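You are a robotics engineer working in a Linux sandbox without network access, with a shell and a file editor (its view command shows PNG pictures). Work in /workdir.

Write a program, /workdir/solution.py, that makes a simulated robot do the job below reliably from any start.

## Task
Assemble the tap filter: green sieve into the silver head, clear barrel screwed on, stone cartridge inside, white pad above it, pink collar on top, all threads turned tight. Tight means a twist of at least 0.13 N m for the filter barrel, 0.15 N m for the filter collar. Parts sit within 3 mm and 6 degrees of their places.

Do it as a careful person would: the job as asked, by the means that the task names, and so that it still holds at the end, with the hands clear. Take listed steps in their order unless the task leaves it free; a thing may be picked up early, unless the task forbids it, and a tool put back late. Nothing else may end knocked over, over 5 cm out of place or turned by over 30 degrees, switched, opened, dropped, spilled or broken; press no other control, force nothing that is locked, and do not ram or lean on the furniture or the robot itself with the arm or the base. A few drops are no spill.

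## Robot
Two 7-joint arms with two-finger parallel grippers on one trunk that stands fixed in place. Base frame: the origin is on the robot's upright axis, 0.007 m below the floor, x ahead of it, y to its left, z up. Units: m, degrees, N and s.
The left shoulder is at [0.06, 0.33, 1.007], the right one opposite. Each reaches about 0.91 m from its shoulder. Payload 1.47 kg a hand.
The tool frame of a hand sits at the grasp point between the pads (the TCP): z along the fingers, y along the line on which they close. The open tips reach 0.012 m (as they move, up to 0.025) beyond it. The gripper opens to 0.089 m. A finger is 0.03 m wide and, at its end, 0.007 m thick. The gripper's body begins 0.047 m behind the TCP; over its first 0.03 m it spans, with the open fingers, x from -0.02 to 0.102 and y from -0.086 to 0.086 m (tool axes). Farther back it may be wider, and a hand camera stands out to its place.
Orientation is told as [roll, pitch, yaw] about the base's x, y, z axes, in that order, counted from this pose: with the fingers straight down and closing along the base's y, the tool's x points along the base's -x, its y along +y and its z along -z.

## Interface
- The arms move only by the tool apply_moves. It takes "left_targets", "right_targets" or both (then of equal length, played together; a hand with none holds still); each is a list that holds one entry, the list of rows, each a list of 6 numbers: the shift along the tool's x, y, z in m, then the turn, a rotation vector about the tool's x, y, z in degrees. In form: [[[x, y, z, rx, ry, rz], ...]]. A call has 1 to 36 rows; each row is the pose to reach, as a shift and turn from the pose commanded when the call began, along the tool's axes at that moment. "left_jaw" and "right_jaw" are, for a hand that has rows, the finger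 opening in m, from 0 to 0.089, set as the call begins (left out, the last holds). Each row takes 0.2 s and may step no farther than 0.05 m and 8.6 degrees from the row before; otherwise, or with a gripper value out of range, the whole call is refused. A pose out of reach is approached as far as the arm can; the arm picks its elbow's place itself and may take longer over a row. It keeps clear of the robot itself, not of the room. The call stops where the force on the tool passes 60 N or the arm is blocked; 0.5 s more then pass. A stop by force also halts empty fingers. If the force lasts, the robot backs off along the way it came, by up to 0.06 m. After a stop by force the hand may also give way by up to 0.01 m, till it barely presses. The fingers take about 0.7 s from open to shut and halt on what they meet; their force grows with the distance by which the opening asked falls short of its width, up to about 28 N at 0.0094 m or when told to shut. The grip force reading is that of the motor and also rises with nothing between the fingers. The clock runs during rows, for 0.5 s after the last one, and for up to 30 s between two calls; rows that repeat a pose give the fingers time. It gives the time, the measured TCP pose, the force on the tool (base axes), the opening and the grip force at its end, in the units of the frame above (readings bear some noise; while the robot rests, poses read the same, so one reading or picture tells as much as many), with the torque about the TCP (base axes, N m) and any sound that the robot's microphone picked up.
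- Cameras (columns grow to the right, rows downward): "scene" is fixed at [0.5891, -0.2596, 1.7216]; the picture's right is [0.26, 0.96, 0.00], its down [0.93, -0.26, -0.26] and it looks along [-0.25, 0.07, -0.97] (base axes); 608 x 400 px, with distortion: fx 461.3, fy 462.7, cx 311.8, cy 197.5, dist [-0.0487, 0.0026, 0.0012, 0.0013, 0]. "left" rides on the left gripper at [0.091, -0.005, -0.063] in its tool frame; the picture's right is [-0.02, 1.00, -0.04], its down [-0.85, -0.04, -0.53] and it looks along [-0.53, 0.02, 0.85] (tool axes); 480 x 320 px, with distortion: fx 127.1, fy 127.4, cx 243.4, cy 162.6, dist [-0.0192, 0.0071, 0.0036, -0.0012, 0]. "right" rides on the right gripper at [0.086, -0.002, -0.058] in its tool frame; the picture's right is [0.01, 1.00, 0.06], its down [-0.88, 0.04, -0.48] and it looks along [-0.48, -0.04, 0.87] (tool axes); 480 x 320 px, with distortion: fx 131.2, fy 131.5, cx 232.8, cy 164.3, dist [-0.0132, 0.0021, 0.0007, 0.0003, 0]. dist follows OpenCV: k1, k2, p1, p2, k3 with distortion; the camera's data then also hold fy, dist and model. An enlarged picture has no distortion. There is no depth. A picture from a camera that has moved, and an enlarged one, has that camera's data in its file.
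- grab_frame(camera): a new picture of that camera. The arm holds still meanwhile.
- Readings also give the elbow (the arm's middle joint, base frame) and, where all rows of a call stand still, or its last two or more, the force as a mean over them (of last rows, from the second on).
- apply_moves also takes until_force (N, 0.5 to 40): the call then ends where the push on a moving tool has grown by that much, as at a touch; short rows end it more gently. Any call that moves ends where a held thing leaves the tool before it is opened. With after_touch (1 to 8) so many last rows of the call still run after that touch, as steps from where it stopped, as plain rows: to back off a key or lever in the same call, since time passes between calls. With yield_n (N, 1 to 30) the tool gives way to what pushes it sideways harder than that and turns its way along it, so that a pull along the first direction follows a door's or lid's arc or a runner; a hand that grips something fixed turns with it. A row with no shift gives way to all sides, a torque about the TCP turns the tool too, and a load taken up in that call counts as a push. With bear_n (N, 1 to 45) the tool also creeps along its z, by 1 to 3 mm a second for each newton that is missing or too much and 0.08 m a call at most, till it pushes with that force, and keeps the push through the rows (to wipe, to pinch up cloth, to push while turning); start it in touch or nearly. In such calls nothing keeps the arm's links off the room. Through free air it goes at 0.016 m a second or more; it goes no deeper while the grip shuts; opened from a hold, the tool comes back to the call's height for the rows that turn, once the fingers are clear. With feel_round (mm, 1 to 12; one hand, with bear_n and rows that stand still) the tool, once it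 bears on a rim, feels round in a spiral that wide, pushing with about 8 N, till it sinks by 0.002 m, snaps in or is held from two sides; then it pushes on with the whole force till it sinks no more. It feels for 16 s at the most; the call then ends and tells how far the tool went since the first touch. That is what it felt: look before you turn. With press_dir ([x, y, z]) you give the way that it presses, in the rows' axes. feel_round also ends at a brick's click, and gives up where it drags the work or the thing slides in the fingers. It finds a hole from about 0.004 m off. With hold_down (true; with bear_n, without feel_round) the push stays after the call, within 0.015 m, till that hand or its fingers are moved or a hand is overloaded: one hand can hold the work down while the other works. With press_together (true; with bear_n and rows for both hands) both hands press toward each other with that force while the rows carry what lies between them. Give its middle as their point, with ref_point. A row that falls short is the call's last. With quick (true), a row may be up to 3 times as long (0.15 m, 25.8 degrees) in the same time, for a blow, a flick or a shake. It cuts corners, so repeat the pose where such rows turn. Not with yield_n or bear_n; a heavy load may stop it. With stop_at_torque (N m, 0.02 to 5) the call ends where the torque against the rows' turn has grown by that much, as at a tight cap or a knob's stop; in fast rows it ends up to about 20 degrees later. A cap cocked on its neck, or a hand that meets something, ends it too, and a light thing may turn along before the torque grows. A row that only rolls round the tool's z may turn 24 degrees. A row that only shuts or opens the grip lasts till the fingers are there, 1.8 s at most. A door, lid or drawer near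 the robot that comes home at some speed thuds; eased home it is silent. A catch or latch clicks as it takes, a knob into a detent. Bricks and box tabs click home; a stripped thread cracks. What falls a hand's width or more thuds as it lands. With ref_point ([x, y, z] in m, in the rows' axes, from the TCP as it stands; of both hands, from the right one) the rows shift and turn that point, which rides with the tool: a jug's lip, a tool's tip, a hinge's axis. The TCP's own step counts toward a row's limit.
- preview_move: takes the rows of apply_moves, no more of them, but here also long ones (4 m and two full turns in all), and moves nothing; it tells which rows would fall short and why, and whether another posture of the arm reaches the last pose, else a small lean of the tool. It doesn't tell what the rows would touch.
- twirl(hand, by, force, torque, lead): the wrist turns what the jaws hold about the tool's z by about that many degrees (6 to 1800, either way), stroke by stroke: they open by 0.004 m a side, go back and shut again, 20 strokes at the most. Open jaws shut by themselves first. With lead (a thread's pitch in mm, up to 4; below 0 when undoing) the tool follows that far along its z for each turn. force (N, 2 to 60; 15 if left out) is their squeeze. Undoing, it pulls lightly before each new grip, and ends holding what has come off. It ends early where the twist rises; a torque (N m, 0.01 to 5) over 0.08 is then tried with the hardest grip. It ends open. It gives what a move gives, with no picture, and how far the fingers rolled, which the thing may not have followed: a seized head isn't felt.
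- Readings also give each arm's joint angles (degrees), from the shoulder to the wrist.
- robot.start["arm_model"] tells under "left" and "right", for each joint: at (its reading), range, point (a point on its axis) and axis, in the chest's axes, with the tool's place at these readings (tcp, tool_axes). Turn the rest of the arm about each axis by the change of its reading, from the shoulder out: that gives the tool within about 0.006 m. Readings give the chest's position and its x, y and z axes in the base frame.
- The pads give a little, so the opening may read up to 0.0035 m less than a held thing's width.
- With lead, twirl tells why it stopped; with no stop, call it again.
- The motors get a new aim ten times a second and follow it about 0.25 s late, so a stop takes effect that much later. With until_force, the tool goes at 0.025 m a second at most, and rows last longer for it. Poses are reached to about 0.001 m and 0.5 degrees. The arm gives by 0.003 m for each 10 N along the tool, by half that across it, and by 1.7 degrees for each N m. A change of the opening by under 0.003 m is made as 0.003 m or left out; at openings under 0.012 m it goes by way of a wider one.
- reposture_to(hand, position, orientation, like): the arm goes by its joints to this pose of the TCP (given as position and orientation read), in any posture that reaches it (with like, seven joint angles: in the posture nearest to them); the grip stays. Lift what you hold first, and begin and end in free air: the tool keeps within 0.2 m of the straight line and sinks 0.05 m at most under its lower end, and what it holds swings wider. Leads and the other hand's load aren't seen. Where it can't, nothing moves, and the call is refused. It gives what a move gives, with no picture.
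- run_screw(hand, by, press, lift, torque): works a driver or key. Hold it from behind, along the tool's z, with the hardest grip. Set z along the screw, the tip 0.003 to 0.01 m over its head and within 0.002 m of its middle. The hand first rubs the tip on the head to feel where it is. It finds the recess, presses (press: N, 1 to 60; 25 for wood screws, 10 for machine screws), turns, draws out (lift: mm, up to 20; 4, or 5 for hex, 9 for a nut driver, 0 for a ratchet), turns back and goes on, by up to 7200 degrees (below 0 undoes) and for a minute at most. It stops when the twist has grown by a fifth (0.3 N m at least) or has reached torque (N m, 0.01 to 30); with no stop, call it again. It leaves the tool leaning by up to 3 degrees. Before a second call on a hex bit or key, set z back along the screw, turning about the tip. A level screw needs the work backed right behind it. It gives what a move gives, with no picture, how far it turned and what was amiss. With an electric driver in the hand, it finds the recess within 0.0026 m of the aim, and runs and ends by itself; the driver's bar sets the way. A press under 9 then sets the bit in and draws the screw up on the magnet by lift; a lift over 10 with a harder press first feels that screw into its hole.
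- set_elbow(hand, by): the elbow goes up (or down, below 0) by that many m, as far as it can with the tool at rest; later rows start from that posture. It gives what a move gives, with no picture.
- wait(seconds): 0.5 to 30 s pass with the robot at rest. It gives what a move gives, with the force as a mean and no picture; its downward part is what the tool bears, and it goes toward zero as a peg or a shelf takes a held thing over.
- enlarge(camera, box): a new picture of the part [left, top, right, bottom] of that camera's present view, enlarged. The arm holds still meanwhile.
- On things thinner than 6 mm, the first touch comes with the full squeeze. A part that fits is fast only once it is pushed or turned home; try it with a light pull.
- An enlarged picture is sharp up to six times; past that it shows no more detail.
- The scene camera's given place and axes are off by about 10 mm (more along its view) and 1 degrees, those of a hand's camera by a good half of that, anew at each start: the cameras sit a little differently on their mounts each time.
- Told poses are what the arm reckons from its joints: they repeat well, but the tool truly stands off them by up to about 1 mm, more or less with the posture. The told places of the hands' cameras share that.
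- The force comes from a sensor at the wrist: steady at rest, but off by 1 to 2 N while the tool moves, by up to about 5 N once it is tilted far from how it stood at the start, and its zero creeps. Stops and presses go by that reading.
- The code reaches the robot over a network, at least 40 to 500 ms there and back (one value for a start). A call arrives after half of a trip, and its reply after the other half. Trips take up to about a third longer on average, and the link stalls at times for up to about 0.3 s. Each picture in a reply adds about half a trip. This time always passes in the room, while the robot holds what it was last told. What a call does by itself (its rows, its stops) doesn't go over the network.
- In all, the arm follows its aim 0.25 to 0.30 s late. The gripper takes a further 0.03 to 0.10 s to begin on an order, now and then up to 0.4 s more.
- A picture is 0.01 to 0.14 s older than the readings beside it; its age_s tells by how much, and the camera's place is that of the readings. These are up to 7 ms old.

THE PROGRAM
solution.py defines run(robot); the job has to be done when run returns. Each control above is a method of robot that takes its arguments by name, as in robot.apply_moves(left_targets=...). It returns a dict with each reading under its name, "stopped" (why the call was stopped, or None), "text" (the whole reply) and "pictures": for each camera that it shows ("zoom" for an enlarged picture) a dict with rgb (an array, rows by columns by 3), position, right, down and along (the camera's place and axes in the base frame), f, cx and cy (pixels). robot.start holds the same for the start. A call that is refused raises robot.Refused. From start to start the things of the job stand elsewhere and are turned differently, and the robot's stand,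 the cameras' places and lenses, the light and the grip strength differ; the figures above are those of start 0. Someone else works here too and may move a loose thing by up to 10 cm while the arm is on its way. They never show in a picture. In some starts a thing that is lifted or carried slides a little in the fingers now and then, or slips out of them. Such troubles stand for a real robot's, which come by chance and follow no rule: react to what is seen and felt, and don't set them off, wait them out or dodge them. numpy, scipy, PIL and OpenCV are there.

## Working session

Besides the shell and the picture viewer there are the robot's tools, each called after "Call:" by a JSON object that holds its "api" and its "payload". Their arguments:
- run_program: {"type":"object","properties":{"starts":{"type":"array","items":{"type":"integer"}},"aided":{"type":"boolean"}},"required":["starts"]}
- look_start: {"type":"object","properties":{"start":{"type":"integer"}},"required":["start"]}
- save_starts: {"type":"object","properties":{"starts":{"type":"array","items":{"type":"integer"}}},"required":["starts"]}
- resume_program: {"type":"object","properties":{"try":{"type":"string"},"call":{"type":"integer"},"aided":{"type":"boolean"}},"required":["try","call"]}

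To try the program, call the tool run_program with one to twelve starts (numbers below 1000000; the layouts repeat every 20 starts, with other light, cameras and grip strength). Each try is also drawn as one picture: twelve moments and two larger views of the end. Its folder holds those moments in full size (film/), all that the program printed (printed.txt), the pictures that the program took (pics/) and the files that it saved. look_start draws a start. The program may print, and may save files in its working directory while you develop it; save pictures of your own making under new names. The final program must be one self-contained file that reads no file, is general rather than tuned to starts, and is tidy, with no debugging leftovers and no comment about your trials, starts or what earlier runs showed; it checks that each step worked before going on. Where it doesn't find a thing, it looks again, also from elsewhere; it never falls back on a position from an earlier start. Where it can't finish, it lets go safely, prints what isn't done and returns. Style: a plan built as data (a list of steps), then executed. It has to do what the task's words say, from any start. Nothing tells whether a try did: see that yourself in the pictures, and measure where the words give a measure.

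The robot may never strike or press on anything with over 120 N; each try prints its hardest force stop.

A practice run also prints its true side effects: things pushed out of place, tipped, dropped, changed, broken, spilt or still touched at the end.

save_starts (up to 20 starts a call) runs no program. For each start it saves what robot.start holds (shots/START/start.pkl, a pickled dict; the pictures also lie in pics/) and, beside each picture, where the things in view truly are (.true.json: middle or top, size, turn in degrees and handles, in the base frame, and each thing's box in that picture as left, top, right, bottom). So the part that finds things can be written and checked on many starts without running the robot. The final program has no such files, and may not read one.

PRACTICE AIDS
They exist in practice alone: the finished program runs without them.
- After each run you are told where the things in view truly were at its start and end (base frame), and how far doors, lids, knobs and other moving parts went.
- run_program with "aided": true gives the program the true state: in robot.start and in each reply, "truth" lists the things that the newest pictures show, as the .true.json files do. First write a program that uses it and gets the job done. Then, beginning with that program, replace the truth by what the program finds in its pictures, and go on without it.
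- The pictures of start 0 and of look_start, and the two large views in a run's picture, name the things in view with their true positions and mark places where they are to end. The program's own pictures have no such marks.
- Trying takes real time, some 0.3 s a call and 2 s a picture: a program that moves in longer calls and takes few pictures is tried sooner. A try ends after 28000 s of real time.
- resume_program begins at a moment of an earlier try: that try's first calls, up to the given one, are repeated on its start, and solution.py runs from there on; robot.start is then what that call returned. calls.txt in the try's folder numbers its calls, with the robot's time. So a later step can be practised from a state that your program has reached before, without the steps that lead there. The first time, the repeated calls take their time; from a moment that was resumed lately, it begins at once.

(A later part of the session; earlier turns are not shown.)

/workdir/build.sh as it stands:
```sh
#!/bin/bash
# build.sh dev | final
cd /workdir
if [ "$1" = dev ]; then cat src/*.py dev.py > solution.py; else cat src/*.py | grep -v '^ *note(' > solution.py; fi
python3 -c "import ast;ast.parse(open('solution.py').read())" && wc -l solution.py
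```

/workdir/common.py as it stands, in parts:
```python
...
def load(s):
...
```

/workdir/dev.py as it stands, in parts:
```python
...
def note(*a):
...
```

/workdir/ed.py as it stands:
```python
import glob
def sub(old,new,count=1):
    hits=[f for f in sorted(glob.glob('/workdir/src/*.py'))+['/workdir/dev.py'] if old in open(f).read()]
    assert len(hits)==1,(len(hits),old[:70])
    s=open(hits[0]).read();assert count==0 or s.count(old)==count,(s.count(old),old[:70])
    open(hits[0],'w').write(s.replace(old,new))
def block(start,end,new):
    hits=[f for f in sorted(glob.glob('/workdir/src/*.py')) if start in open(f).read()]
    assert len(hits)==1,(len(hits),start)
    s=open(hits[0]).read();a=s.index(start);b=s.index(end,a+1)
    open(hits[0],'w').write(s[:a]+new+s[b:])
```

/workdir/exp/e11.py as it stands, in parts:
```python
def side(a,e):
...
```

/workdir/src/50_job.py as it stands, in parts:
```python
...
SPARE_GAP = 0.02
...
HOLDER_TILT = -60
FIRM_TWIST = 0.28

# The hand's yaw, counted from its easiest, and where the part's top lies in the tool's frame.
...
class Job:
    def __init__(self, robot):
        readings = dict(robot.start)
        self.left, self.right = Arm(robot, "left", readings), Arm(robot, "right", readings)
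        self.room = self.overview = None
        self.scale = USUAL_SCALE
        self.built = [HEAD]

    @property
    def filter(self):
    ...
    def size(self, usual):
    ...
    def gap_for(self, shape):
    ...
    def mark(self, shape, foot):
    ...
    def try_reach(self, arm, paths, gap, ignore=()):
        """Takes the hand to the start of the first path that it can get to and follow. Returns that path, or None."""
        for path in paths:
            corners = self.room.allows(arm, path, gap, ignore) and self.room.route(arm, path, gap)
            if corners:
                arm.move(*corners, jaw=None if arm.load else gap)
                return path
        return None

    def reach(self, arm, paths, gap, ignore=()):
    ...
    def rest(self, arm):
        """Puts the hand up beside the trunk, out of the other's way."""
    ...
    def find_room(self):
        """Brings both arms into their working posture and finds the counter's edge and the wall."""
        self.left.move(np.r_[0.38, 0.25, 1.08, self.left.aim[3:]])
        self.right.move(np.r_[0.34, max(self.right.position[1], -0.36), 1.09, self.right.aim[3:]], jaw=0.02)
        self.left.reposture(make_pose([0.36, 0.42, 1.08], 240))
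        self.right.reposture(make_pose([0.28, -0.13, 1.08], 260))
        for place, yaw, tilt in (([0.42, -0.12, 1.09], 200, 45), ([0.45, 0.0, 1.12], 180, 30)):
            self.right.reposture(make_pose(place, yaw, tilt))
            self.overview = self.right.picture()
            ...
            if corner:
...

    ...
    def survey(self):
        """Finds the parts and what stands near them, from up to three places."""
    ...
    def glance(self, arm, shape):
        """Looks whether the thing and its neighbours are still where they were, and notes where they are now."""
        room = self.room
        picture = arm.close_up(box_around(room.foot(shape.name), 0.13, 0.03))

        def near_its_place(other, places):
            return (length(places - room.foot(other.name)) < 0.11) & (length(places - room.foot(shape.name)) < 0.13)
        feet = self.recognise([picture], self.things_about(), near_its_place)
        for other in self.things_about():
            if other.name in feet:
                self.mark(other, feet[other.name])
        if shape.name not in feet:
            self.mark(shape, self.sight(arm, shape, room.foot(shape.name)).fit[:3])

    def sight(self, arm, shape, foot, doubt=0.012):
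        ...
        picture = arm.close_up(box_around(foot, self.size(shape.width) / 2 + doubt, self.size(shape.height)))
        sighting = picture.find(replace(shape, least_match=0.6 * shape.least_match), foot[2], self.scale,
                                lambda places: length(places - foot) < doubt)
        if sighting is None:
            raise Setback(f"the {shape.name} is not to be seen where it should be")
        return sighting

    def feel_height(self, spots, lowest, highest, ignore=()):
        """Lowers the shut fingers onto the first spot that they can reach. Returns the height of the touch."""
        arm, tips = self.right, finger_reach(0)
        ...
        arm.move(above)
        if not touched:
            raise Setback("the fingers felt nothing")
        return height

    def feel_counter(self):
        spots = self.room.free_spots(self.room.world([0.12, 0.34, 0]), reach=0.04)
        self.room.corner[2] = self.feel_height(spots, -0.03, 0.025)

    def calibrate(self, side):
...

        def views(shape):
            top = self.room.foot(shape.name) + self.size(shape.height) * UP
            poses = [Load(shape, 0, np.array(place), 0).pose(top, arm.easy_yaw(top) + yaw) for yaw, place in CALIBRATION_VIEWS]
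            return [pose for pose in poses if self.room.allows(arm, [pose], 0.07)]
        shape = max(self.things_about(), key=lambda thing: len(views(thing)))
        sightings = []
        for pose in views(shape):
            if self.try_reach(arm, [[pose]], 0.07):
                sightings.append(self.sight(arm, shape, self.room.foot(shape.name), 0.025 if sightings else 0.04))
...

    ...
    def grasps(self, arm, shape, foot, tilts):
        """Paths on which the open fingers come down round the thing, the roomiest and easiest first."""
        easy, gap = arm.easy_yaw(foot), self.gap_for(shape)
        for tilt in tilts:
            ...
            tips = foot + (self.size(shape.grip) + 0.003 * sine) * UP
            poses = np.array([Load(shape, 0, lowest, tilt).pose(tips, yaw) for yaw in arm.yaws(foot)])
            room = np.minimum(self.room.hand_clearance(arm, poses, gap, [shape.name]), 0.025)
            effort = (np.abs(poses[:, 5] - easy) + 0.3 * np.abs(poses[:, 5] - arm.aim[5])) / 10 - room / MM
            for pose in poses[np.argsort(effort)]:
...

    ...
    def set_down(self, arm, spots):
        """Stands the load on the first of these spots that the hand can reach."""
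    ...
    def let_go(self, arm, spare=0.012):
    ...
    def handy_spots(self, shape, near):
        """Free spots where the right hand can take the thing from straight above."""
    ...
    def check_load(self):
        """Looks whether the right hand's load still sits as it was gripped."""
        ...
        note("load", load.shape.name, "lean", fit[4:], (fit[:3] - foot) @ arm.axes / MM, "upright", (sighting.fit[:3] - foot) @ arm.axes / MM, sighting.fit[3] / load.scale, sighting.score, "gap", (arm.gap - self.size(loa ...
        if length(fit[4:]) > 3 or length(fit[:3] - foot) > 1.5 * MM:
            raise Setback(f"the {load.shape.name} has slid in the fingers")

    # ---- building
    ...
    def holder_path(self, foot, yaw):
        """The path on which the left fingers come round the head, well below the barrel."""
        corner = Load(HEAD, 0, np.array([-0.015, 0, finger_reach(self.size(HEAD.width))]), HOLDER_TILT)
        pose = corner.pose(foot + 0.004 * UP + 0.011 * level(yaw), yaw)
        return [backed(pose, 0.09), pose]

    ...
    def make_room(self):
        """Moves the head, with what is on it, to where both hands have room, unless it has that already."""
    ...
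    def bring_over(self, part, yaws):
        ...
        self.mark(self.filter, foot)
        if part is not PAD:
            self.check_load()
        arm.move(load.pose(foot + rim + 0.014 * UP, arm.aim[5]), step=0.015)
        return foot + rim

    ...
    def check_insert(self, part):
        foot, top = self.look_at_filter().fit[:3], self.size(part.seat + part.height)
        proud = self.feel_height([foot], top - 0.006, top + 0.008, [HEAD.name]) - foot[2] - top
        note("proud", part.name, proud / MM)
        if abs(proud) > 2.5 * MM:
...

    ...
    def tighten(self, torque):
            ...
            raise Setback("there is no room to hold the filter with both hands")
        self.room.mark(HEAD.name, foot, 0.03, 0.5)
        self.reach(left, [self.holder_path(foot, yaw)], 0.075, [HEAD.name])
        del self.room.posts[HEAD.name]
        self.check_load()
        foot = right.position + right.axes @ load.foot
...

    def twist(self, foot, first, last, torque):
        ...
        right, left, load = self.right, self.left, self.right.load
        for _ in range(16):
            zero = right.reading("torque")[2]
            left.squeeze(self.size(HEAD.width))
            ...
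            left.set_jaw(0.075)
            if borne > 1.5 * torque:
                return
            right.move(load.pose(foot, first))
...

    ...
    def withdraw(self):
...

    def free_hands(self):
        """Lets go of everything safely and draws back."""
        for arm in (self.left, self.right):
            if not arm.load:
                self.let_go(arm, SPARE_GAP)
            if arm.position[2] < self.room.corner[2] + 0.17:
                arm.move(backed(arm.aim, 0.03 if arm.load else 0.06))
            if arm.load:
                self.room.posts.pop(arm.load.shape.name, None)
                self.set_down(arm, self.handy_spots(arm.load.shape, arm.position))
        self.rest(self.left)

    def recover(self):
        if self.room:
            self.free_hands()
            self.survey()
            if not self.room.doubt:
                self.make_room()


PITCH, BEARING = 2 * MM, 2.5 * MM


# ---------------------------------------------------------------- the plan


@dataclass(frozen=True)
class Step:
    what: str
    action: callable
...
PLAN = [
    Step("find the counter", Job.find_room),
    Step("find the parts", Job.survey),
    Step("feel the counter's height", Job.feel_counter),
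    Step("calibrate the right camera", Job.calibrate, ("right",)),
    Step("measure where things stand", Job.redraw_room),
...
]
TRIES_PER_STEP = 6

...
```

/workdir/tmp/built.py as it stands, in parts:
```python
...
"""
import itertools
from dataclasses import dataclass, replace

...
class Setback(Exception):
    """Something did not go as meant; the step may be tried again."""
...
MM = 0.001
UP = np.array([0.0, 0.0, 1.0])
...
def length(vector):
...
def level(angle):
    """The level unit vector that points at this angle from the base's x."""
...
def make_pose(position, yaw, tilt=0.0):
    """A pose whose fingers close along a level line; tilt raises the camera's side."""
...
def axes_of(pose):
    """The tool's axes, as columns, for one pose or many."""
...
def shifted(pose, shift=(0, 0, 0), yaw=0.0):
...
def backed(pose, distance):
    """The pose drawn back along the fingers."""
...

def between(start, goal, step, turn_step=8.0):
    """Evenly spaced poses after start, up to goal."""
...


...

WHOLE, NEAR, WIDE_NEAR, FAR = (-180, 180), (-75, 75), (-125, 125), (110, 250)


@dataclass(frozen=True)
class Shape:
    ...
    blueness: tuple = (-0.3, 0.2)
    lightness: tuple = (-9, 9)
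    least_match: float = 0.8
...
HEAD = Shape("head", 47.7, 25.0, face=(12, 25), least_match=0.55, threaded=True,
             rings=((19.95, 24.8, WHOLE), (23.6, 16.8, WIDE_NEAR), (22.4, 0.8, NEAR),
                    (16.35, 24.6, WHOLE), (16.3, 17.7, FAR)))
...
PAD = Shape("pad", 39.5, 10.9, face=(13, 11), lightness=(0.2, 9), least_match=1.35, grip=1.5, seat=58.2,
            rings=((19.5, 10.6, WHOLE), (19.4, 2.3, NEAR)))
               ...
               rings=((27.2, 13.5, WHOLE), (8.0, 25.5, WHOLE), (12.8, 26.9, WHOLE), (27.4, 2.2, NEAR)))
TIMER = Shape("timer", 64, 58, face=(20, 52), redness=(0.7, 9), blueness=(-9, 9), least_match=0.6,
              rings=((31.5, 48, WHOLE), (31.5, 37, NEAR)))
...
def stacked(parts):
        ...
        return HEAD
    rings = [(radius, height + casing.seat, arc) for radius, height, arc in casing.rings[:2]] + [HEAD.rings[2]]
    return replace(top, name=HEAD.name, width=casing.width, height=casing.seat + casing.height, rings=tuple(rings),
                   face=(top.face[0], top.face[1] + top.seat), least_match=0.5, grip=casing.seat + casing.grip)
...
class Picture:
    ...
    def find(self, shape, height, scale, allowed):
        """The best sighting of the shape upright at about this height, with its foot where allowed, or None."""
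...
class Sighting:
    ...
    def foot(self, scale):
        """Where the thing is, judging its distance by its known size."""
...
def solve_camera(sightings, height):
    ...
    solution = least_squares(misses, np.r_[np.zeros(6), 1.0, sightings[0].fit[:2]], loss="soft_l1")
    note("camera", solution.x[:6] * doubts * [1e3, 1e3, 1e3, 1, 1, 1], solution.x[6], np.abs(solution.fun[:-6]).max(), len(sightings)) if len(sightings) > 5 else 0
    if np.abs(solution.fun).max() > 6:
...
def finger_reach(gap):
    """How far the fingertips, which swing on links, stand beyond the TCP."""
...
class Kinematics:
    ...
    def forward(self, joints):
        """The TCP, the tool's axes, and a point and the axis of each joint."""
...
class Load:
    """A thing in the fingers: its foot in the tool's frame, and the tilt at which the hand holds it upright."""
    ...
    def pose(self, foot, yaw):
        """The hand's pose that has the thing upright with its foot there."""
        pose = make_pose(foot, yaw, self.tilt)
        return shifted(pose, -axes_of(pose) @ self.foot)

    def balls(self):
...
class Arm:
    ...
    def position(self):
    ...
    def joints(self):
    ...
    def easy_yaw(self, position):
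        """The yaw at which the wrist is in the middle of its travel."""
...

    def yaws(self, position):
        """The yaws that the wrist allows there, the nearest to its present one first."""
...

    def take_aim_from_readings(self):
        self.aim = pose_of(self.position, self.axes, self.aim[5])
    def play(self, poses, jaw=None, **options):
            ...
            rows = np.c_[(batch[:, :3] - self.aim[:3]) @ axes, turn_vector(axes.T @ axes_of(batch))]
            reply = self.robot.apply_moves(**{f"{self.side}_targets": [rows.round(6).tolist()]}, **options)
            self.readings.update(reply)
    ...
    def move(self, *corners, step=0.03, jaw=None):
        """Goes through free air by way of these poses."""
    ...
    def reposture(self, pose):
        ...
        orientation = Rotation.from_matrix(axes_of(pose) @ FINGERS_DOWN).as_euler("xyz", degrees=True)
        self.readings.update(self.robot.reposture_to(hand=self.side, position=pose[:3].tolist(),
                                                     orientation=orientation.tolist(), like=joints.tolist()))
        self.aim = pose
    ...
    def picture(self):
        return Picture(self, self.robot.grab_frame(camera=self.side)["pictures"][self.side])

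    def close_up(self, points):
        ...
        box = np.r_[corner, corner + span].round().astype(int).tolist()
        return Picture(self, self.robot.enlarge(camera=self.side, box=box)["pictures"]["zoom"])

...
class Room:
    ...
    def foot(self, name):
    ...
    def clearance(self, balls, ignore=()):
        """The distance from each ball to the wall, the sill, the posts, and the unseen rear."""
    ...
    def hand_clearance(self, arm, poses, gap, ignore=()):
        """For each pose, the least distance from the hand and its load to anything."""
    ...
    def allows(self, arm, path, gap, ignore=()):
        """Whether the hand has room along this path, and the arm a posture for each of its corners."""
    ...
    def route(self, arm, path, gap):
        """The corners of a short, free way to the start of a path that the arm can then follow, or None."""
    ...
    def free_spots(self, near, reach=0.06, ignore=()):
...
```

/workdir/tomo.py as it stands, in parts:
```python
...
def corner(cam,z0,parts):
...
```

View /workdir/tmp/m.png

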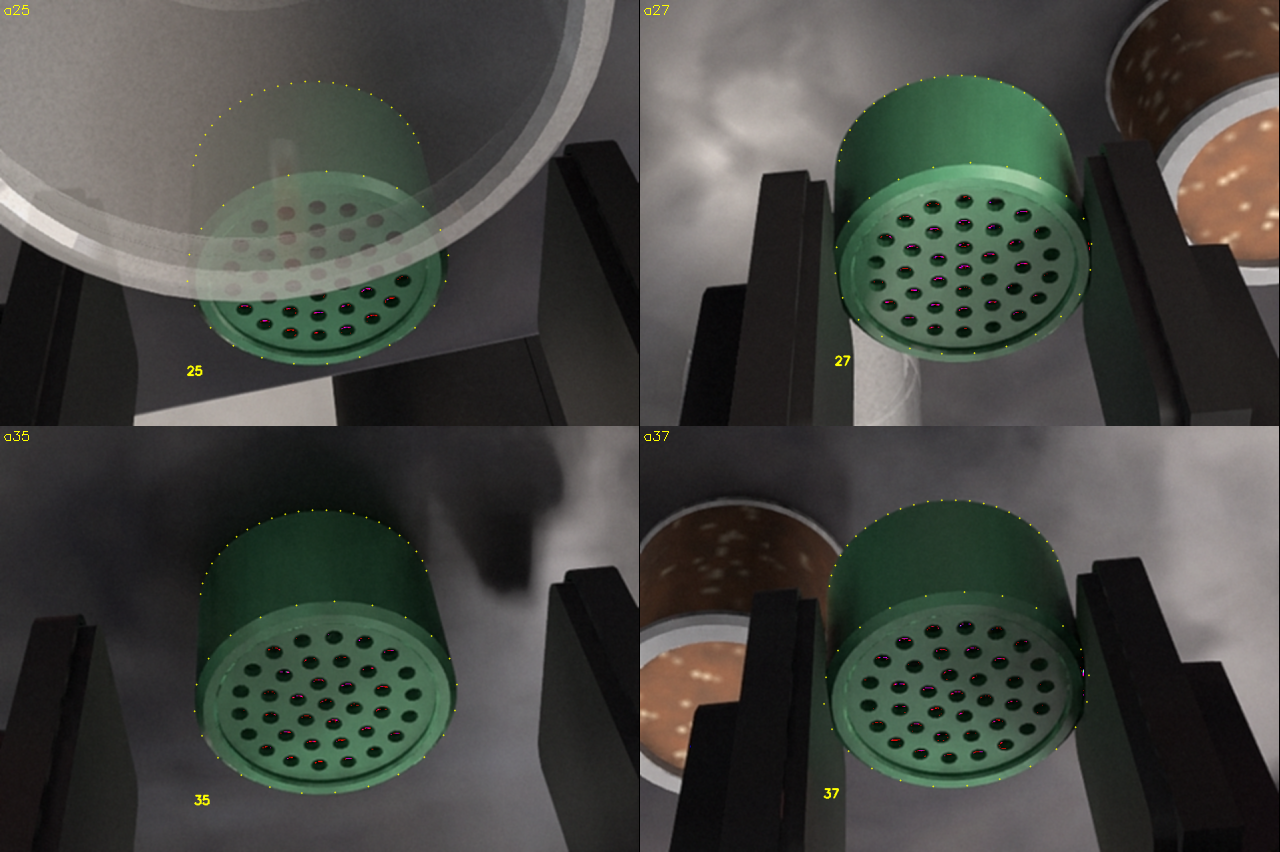

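```bash
cd /workdir && cat > tmp/e1.py <<'E'
import sys; sys.path.insert(0,'/workdir')
from ed import *
# pose helper
sub('''def between(start, goal''','''def placing(local, point, yaw, tilt=0.0):
    """The pose that brings a place given in the tool's frame to this point."""
    pose = make_pose(point, yaw, tilt)
    return shifted(pose, -axes_of(pose) @ local)


def between(start, goal''')
sub('''        pose = make_pose(foot, yaw, self.tilt)
        return shifted(pose, -axes_of(pose) @ self.foot)
''','''        return placing(self.foot, foot, yaw, self.tilt)
''')
sub('Load(shape, 0, np.array(place), 0).pose(top, arm.easy_yaw(top) + yaw)','placing(place, top, arm.easy_yaw(top) + yaw)')
sub('Load(shape, 0, lowest, tilt).pose(tips, yaw)','placing(lowest, tips, yaw, tilt)')
sub('''        corner = Load(HEAD, 0, np.array([-0.015, 0, finger_reach(self.size(HEAD.width))]), HOLDER_TILT)
        pose = corner.pose(foot + 0.004 * UP + 0.011 * level(yaw), yaw)
''','''        corner = [-0.015, 0, finger_reach(self.size(HEAD.width))]
        pose = placing(corner, foot + 0.004 * UP + 0.011 * level(yaw), yaw, HOLDER_TILT)
''')
# stack rings
sub('''    rings = [(radius, height + casing.seat, arc) for radius, height, arc in casing.rings[:2]] + [HEAD.rings[2]]
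''','''    edges = [(casing, 0), (casing, 1), (HEAD, 2)] + ([] if top is casing else [(top, 0)])
    rings = [(part.rings[i][0], part.rings[i][1] + part.seat, part.rings[i][2]) for part, i in edges]
''')
# refusals
sub('''    def take_aim_from_readings(self):''','''    def call(self, control, **arguments):
        try:
            return getattr(self.robot, control)(**arguments)
        except self.robot.Refused as refusal:
            raise Setback(f"{control} was refused: {refusal}") from refusal

    def take_aim_from_readings(self):''')
sub('self.robot.apply_moves(**{f"{self.side}_targets"','self.call("apply_moves", **{f"{self.side}_targets"')
sub('''self.readings.update(self.robot.reposture_to(hand=self.side, position=pose[:3].tolist(),
                                                     orientation''','''self.readings.update(self.call("reposture_to", hand=self.side, position=pose[:3].tolist(),
                                       orientation''')
sub('self.robot.grab_frame(camera=self.side)','self.call("grab_frame", camera=self.side)')
sub('self.robot.enlarge(camera=self.side, box=box)','self.call("enlarge", camera=self.side, box=box)')
# opening moves
sub('''    def yaws(self, position):''','''    def unwound(self, position):
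        """A pose there with the wrist turned part of the way toward the middle of its travel."""
        wrist_axis = self.model.forward(self.joints)[3][6]
        return make_pose(position, self.aim[5] - 0.4 * self.joints[6] * wrist_axis[2])

    def yaws(self, position):''')
sub('''        self.left.move(np.r_[0.38, 0.25, 1.08, self.left.aim[3:]])
        self.right.move(np.r_[0.34, max(self.right.position[1], -0.36), 1.09, self.right.aim[3:]], jaw=0.02)
''','''        x, y, _ = self.right.position
        self.left.move(self.left.unwound([0.38, 0.28, 1.08]))
        self.right.move(self.right.unwound([x, np.clip(-0.14, y, y + 0.16), 1.09]), jaw=0.02)
''')
# close looks ignore colour
sub('''        sighting = picture.find(replace(shape, least_match=0.6 * shape.least_match), foot[2], self.scale,
                                lambda places: length(places - foot) < doubt)
''','''        outline = replace(shape, least_match=0.6 * shape.least_match, redness=ANY, blueness=ANY, lightness=ANY)
        sighting = picture.find(outline, foot[2], self.scale, lambda places: length(places - foot) < doubt)
''')
sub('''WHOLE, NEAR, WIDE_NEAR, FAR = (-180, 180), (-75, 75), (-125, 125), (110, 250)
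''','''WHOLE, NEAR, WIDE_NEAR, FAR = (-180, 180), (-75, 75), (-125, 125), (110, 250)
ANY = (-9, 9)
''')
sub('lightness: tuple = (-9, 9)','lightness: tuple = ANY')
sub('blueness=(-9, 9)','blueness=ANY')
# slide check
sub('''        if length(fit[4:]) > 3 or length(fit[:3] - foot) > 1.5 * MM:
            raise Setback(f"the {load.shape.name} has slid in the fingers")
''','''        along_pads, between_pads, _ = (sighting.fit[:3] - foot) @ arm.axes
        slack = 2 if load.shape is PAD else 1
        if length(fit[4:]) > 3 * slack or abs(along_pads) > 1.6 * MM * slack:
            raise Setback(f"the {load.shape.name} has slid in the fingers")
        load.foot[1] += between_pads
''')
sub('''        if part is not PAD:
            self.check_load()
''','''        self.check_load()
''')
# grasp choice
sub('''            room = np.minimum(self.room.hand_clearance(arm, poses, gap, [shape.name]), 0.025)
''','''            sight_lines = np.c_[poses[:, :3] + axes_of(poses) @ arm.mount / 2, np.full(len(poses), 0.012)]
            room = np.minimum(self.room.hand_clearance(arm, poses, gap, [shape.name]),
                              self.room.clearance(sight_lines, [shape.name])).clip(max=0.025)
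''')
sub('easy, gap = arm.easy_yaw(foot), self.gap_for(shape)','easy, gap = arm.easy_yaw(foot) + self.yaw_bias, self.gap_for(shape)')
sub('''        self.built = [HEAD]
''','''        self.built = [HEAD]
        self.yaw_bias = 0
''')
# twist
sub('''        for _ in range(16):
            zero =''','''        strokes_over_torque = 0
        for _ in range(16):
            zero =''')
sub('''            if borne > 1.5 * torque:
''','''            strokes_over_torque += borne > 1.25 * torque
            if borne >= FIRM_TWIST or strokes_over_torque == 2:
''')
sub('''FIRM_TWIST = 0.28
''','''FIRM_TWIST = 0.3
PITCH, BEARING = 2 * MM, 2.5 * MM
''')
sub('''PITCH, BEARING = 2 * MM, 2.5 * MM


# ---------------------------------------------------------------- the plan''','''# ---------------------------------------------------------------- the plan''')
# recovery
block('    def free_hands(self):','# ---------------------------------------------------------------- the plan','''    def free_hands(self):
        """Lets go of everything safely and draws back."""
        for arm in (self.left, self.right):
            if not arm.load:
                self.let_go(arm, SPARE_GAP if arm.gap > 0.01 else 0)
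            if arm.position[2] < self.room.corner[2] + 0.21:
                arm.move(backed(arm.aim, 0.02 if arm.load else 0.07))
            if arm.load:
                self.room.posts.pop(arm.load.shape.name, None)
                self.set_down(arm, itertools.chain(self.handy_spots(arm.load.shape, arm.position),
                                                   self.room.free_spots(arm.position, reach=0.04)))
            self.rest(self.left)

    def recover(self):
        """Gets ready for another try, which grips things from another side."""
        self.yaw_bias = {0: 50, 50: -50, -50: 0}[self.yaw_bias]
        if self.room:
            self.free_hands()
            self.survey()
            if not self.room.doubt:
                self.make_room()

    def give_up(self):
        if self.room:
            self.free_hands()
            self.withdraw()


''')
sub('''        for path in paths:
            corners = self.room.allows(arm, path, gap, ignore) and self.room.route(arm, path, gap)
            if corners:
                arm.move(*corners, jaw=None if arm.load else gap)
                return path
''','''        room = self.room
        if arm is self.left and self.right.load:
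            room = copy.deepcopy(room)
            room.mark(self.right.load.shape.name, self.right.position, 0.03, 0.5)
        for path in paths:
            corners = room.allows(arm, path, gap, ignore) and room.route(arm, path, gap)
            if corners:
                arm.move(*corners, jaw=None if arm.load else gap)
                return path
''')
sub('import itertools\n','import copy\nimport itertools\n')
sub('''        self.room.mark(HEAD.name, foot, 0.03, 0.5)
        self.reach(left, [self.holder_path(foot, yaw)], 0.075, [HEAD.name])
        del self.room.posts[HEAD.name]
''','''        self.reach(left, [self.holder_path(foot, yaw)], 0.075, [HEAD.name])
''')
s=open('/workdir/src/50_job.py').read()
s=s[:s.index('TRIES_PER_STEP = 6')]+'''GIVE_UP = Step("let go safely", Job.give_up)
TRIES_PER_STEP = 6


def attempt(job, step, recover_first=False):
    """Tries the step once. Returns whether it worked."""
    try:
        if recover_first:
            job.recover()
        step.action(job, *step.arguments)
    except Setback as setback:
        print(f"Setback while trying to {step.what}: {setback}")
        return False
    return True


def carry_out(job, step):
    return any(attempt(job, step, recover_first=tries > 0) for tries in range(TRIES_PER_STEP))


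def run(robot):
    job = Job(robot)
    for index, step in enumerate(PLAN):
        if not carry_out(job, step):
            attempt(job, GIVE_UP)
            print("Not done:", "; ".join(undone.what for undone in PLAN[index:]))
            return
    print("The tap filter is assembled.")
'''
open('/workdir/src/50_job.py','w').write(s)
sub('''        sightings = []
        for pose in views(shape):''','''        sightings = []
        note("calibrating on", shape.name)
        for pose in views(shape):''')
sub('if len(sightings) > 5 else 0','if len(sightings) > 8 else 0')
E
python3 tmp/e1.py && echo "TRIES_PER_STEP = 3" >> dev.py && ./build.sh dev
```

```text
1357 solution.py
```

```bash
cd /workdir && cat > tmp/e2.py <<'E'
import sys; sys.path.insert(0,'/workdir')
from ed import *
sub('''Returns the height of the touch."""''','''Returns the height of the touch, or None."""''')
sub('''        if not touched:
            raise Setback("the fingers felt nothing")
        return height
''','''        return height if touched else None
''')
sub('''        self.room.corner[2] = self.feel_height(spots, -0.03, 0.025)
''','''        height = self.feel_height(spots, -0.03, 0.025)
        if height is None:
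            raise Setback("the fingers felt no counter")
        self.room.corner[2] = height
''')
sub('''        proud = self.feel_height([foot], top - 0.006, top + 0.008, [HEAD.name]) - foot[2] - top
''','''        height = self.feel_height([foot], top - 0.006, top + 0.008, [HEAD.name])
        if height is None:
            self.built.remove(part)
            raise Setback(f"the {part.name} is not in the filter")
        proud = height - foot[2] - top
''')
E
python3 tmp/e2.py && ./build.sh dev
```

```text
1362 solution.py
```

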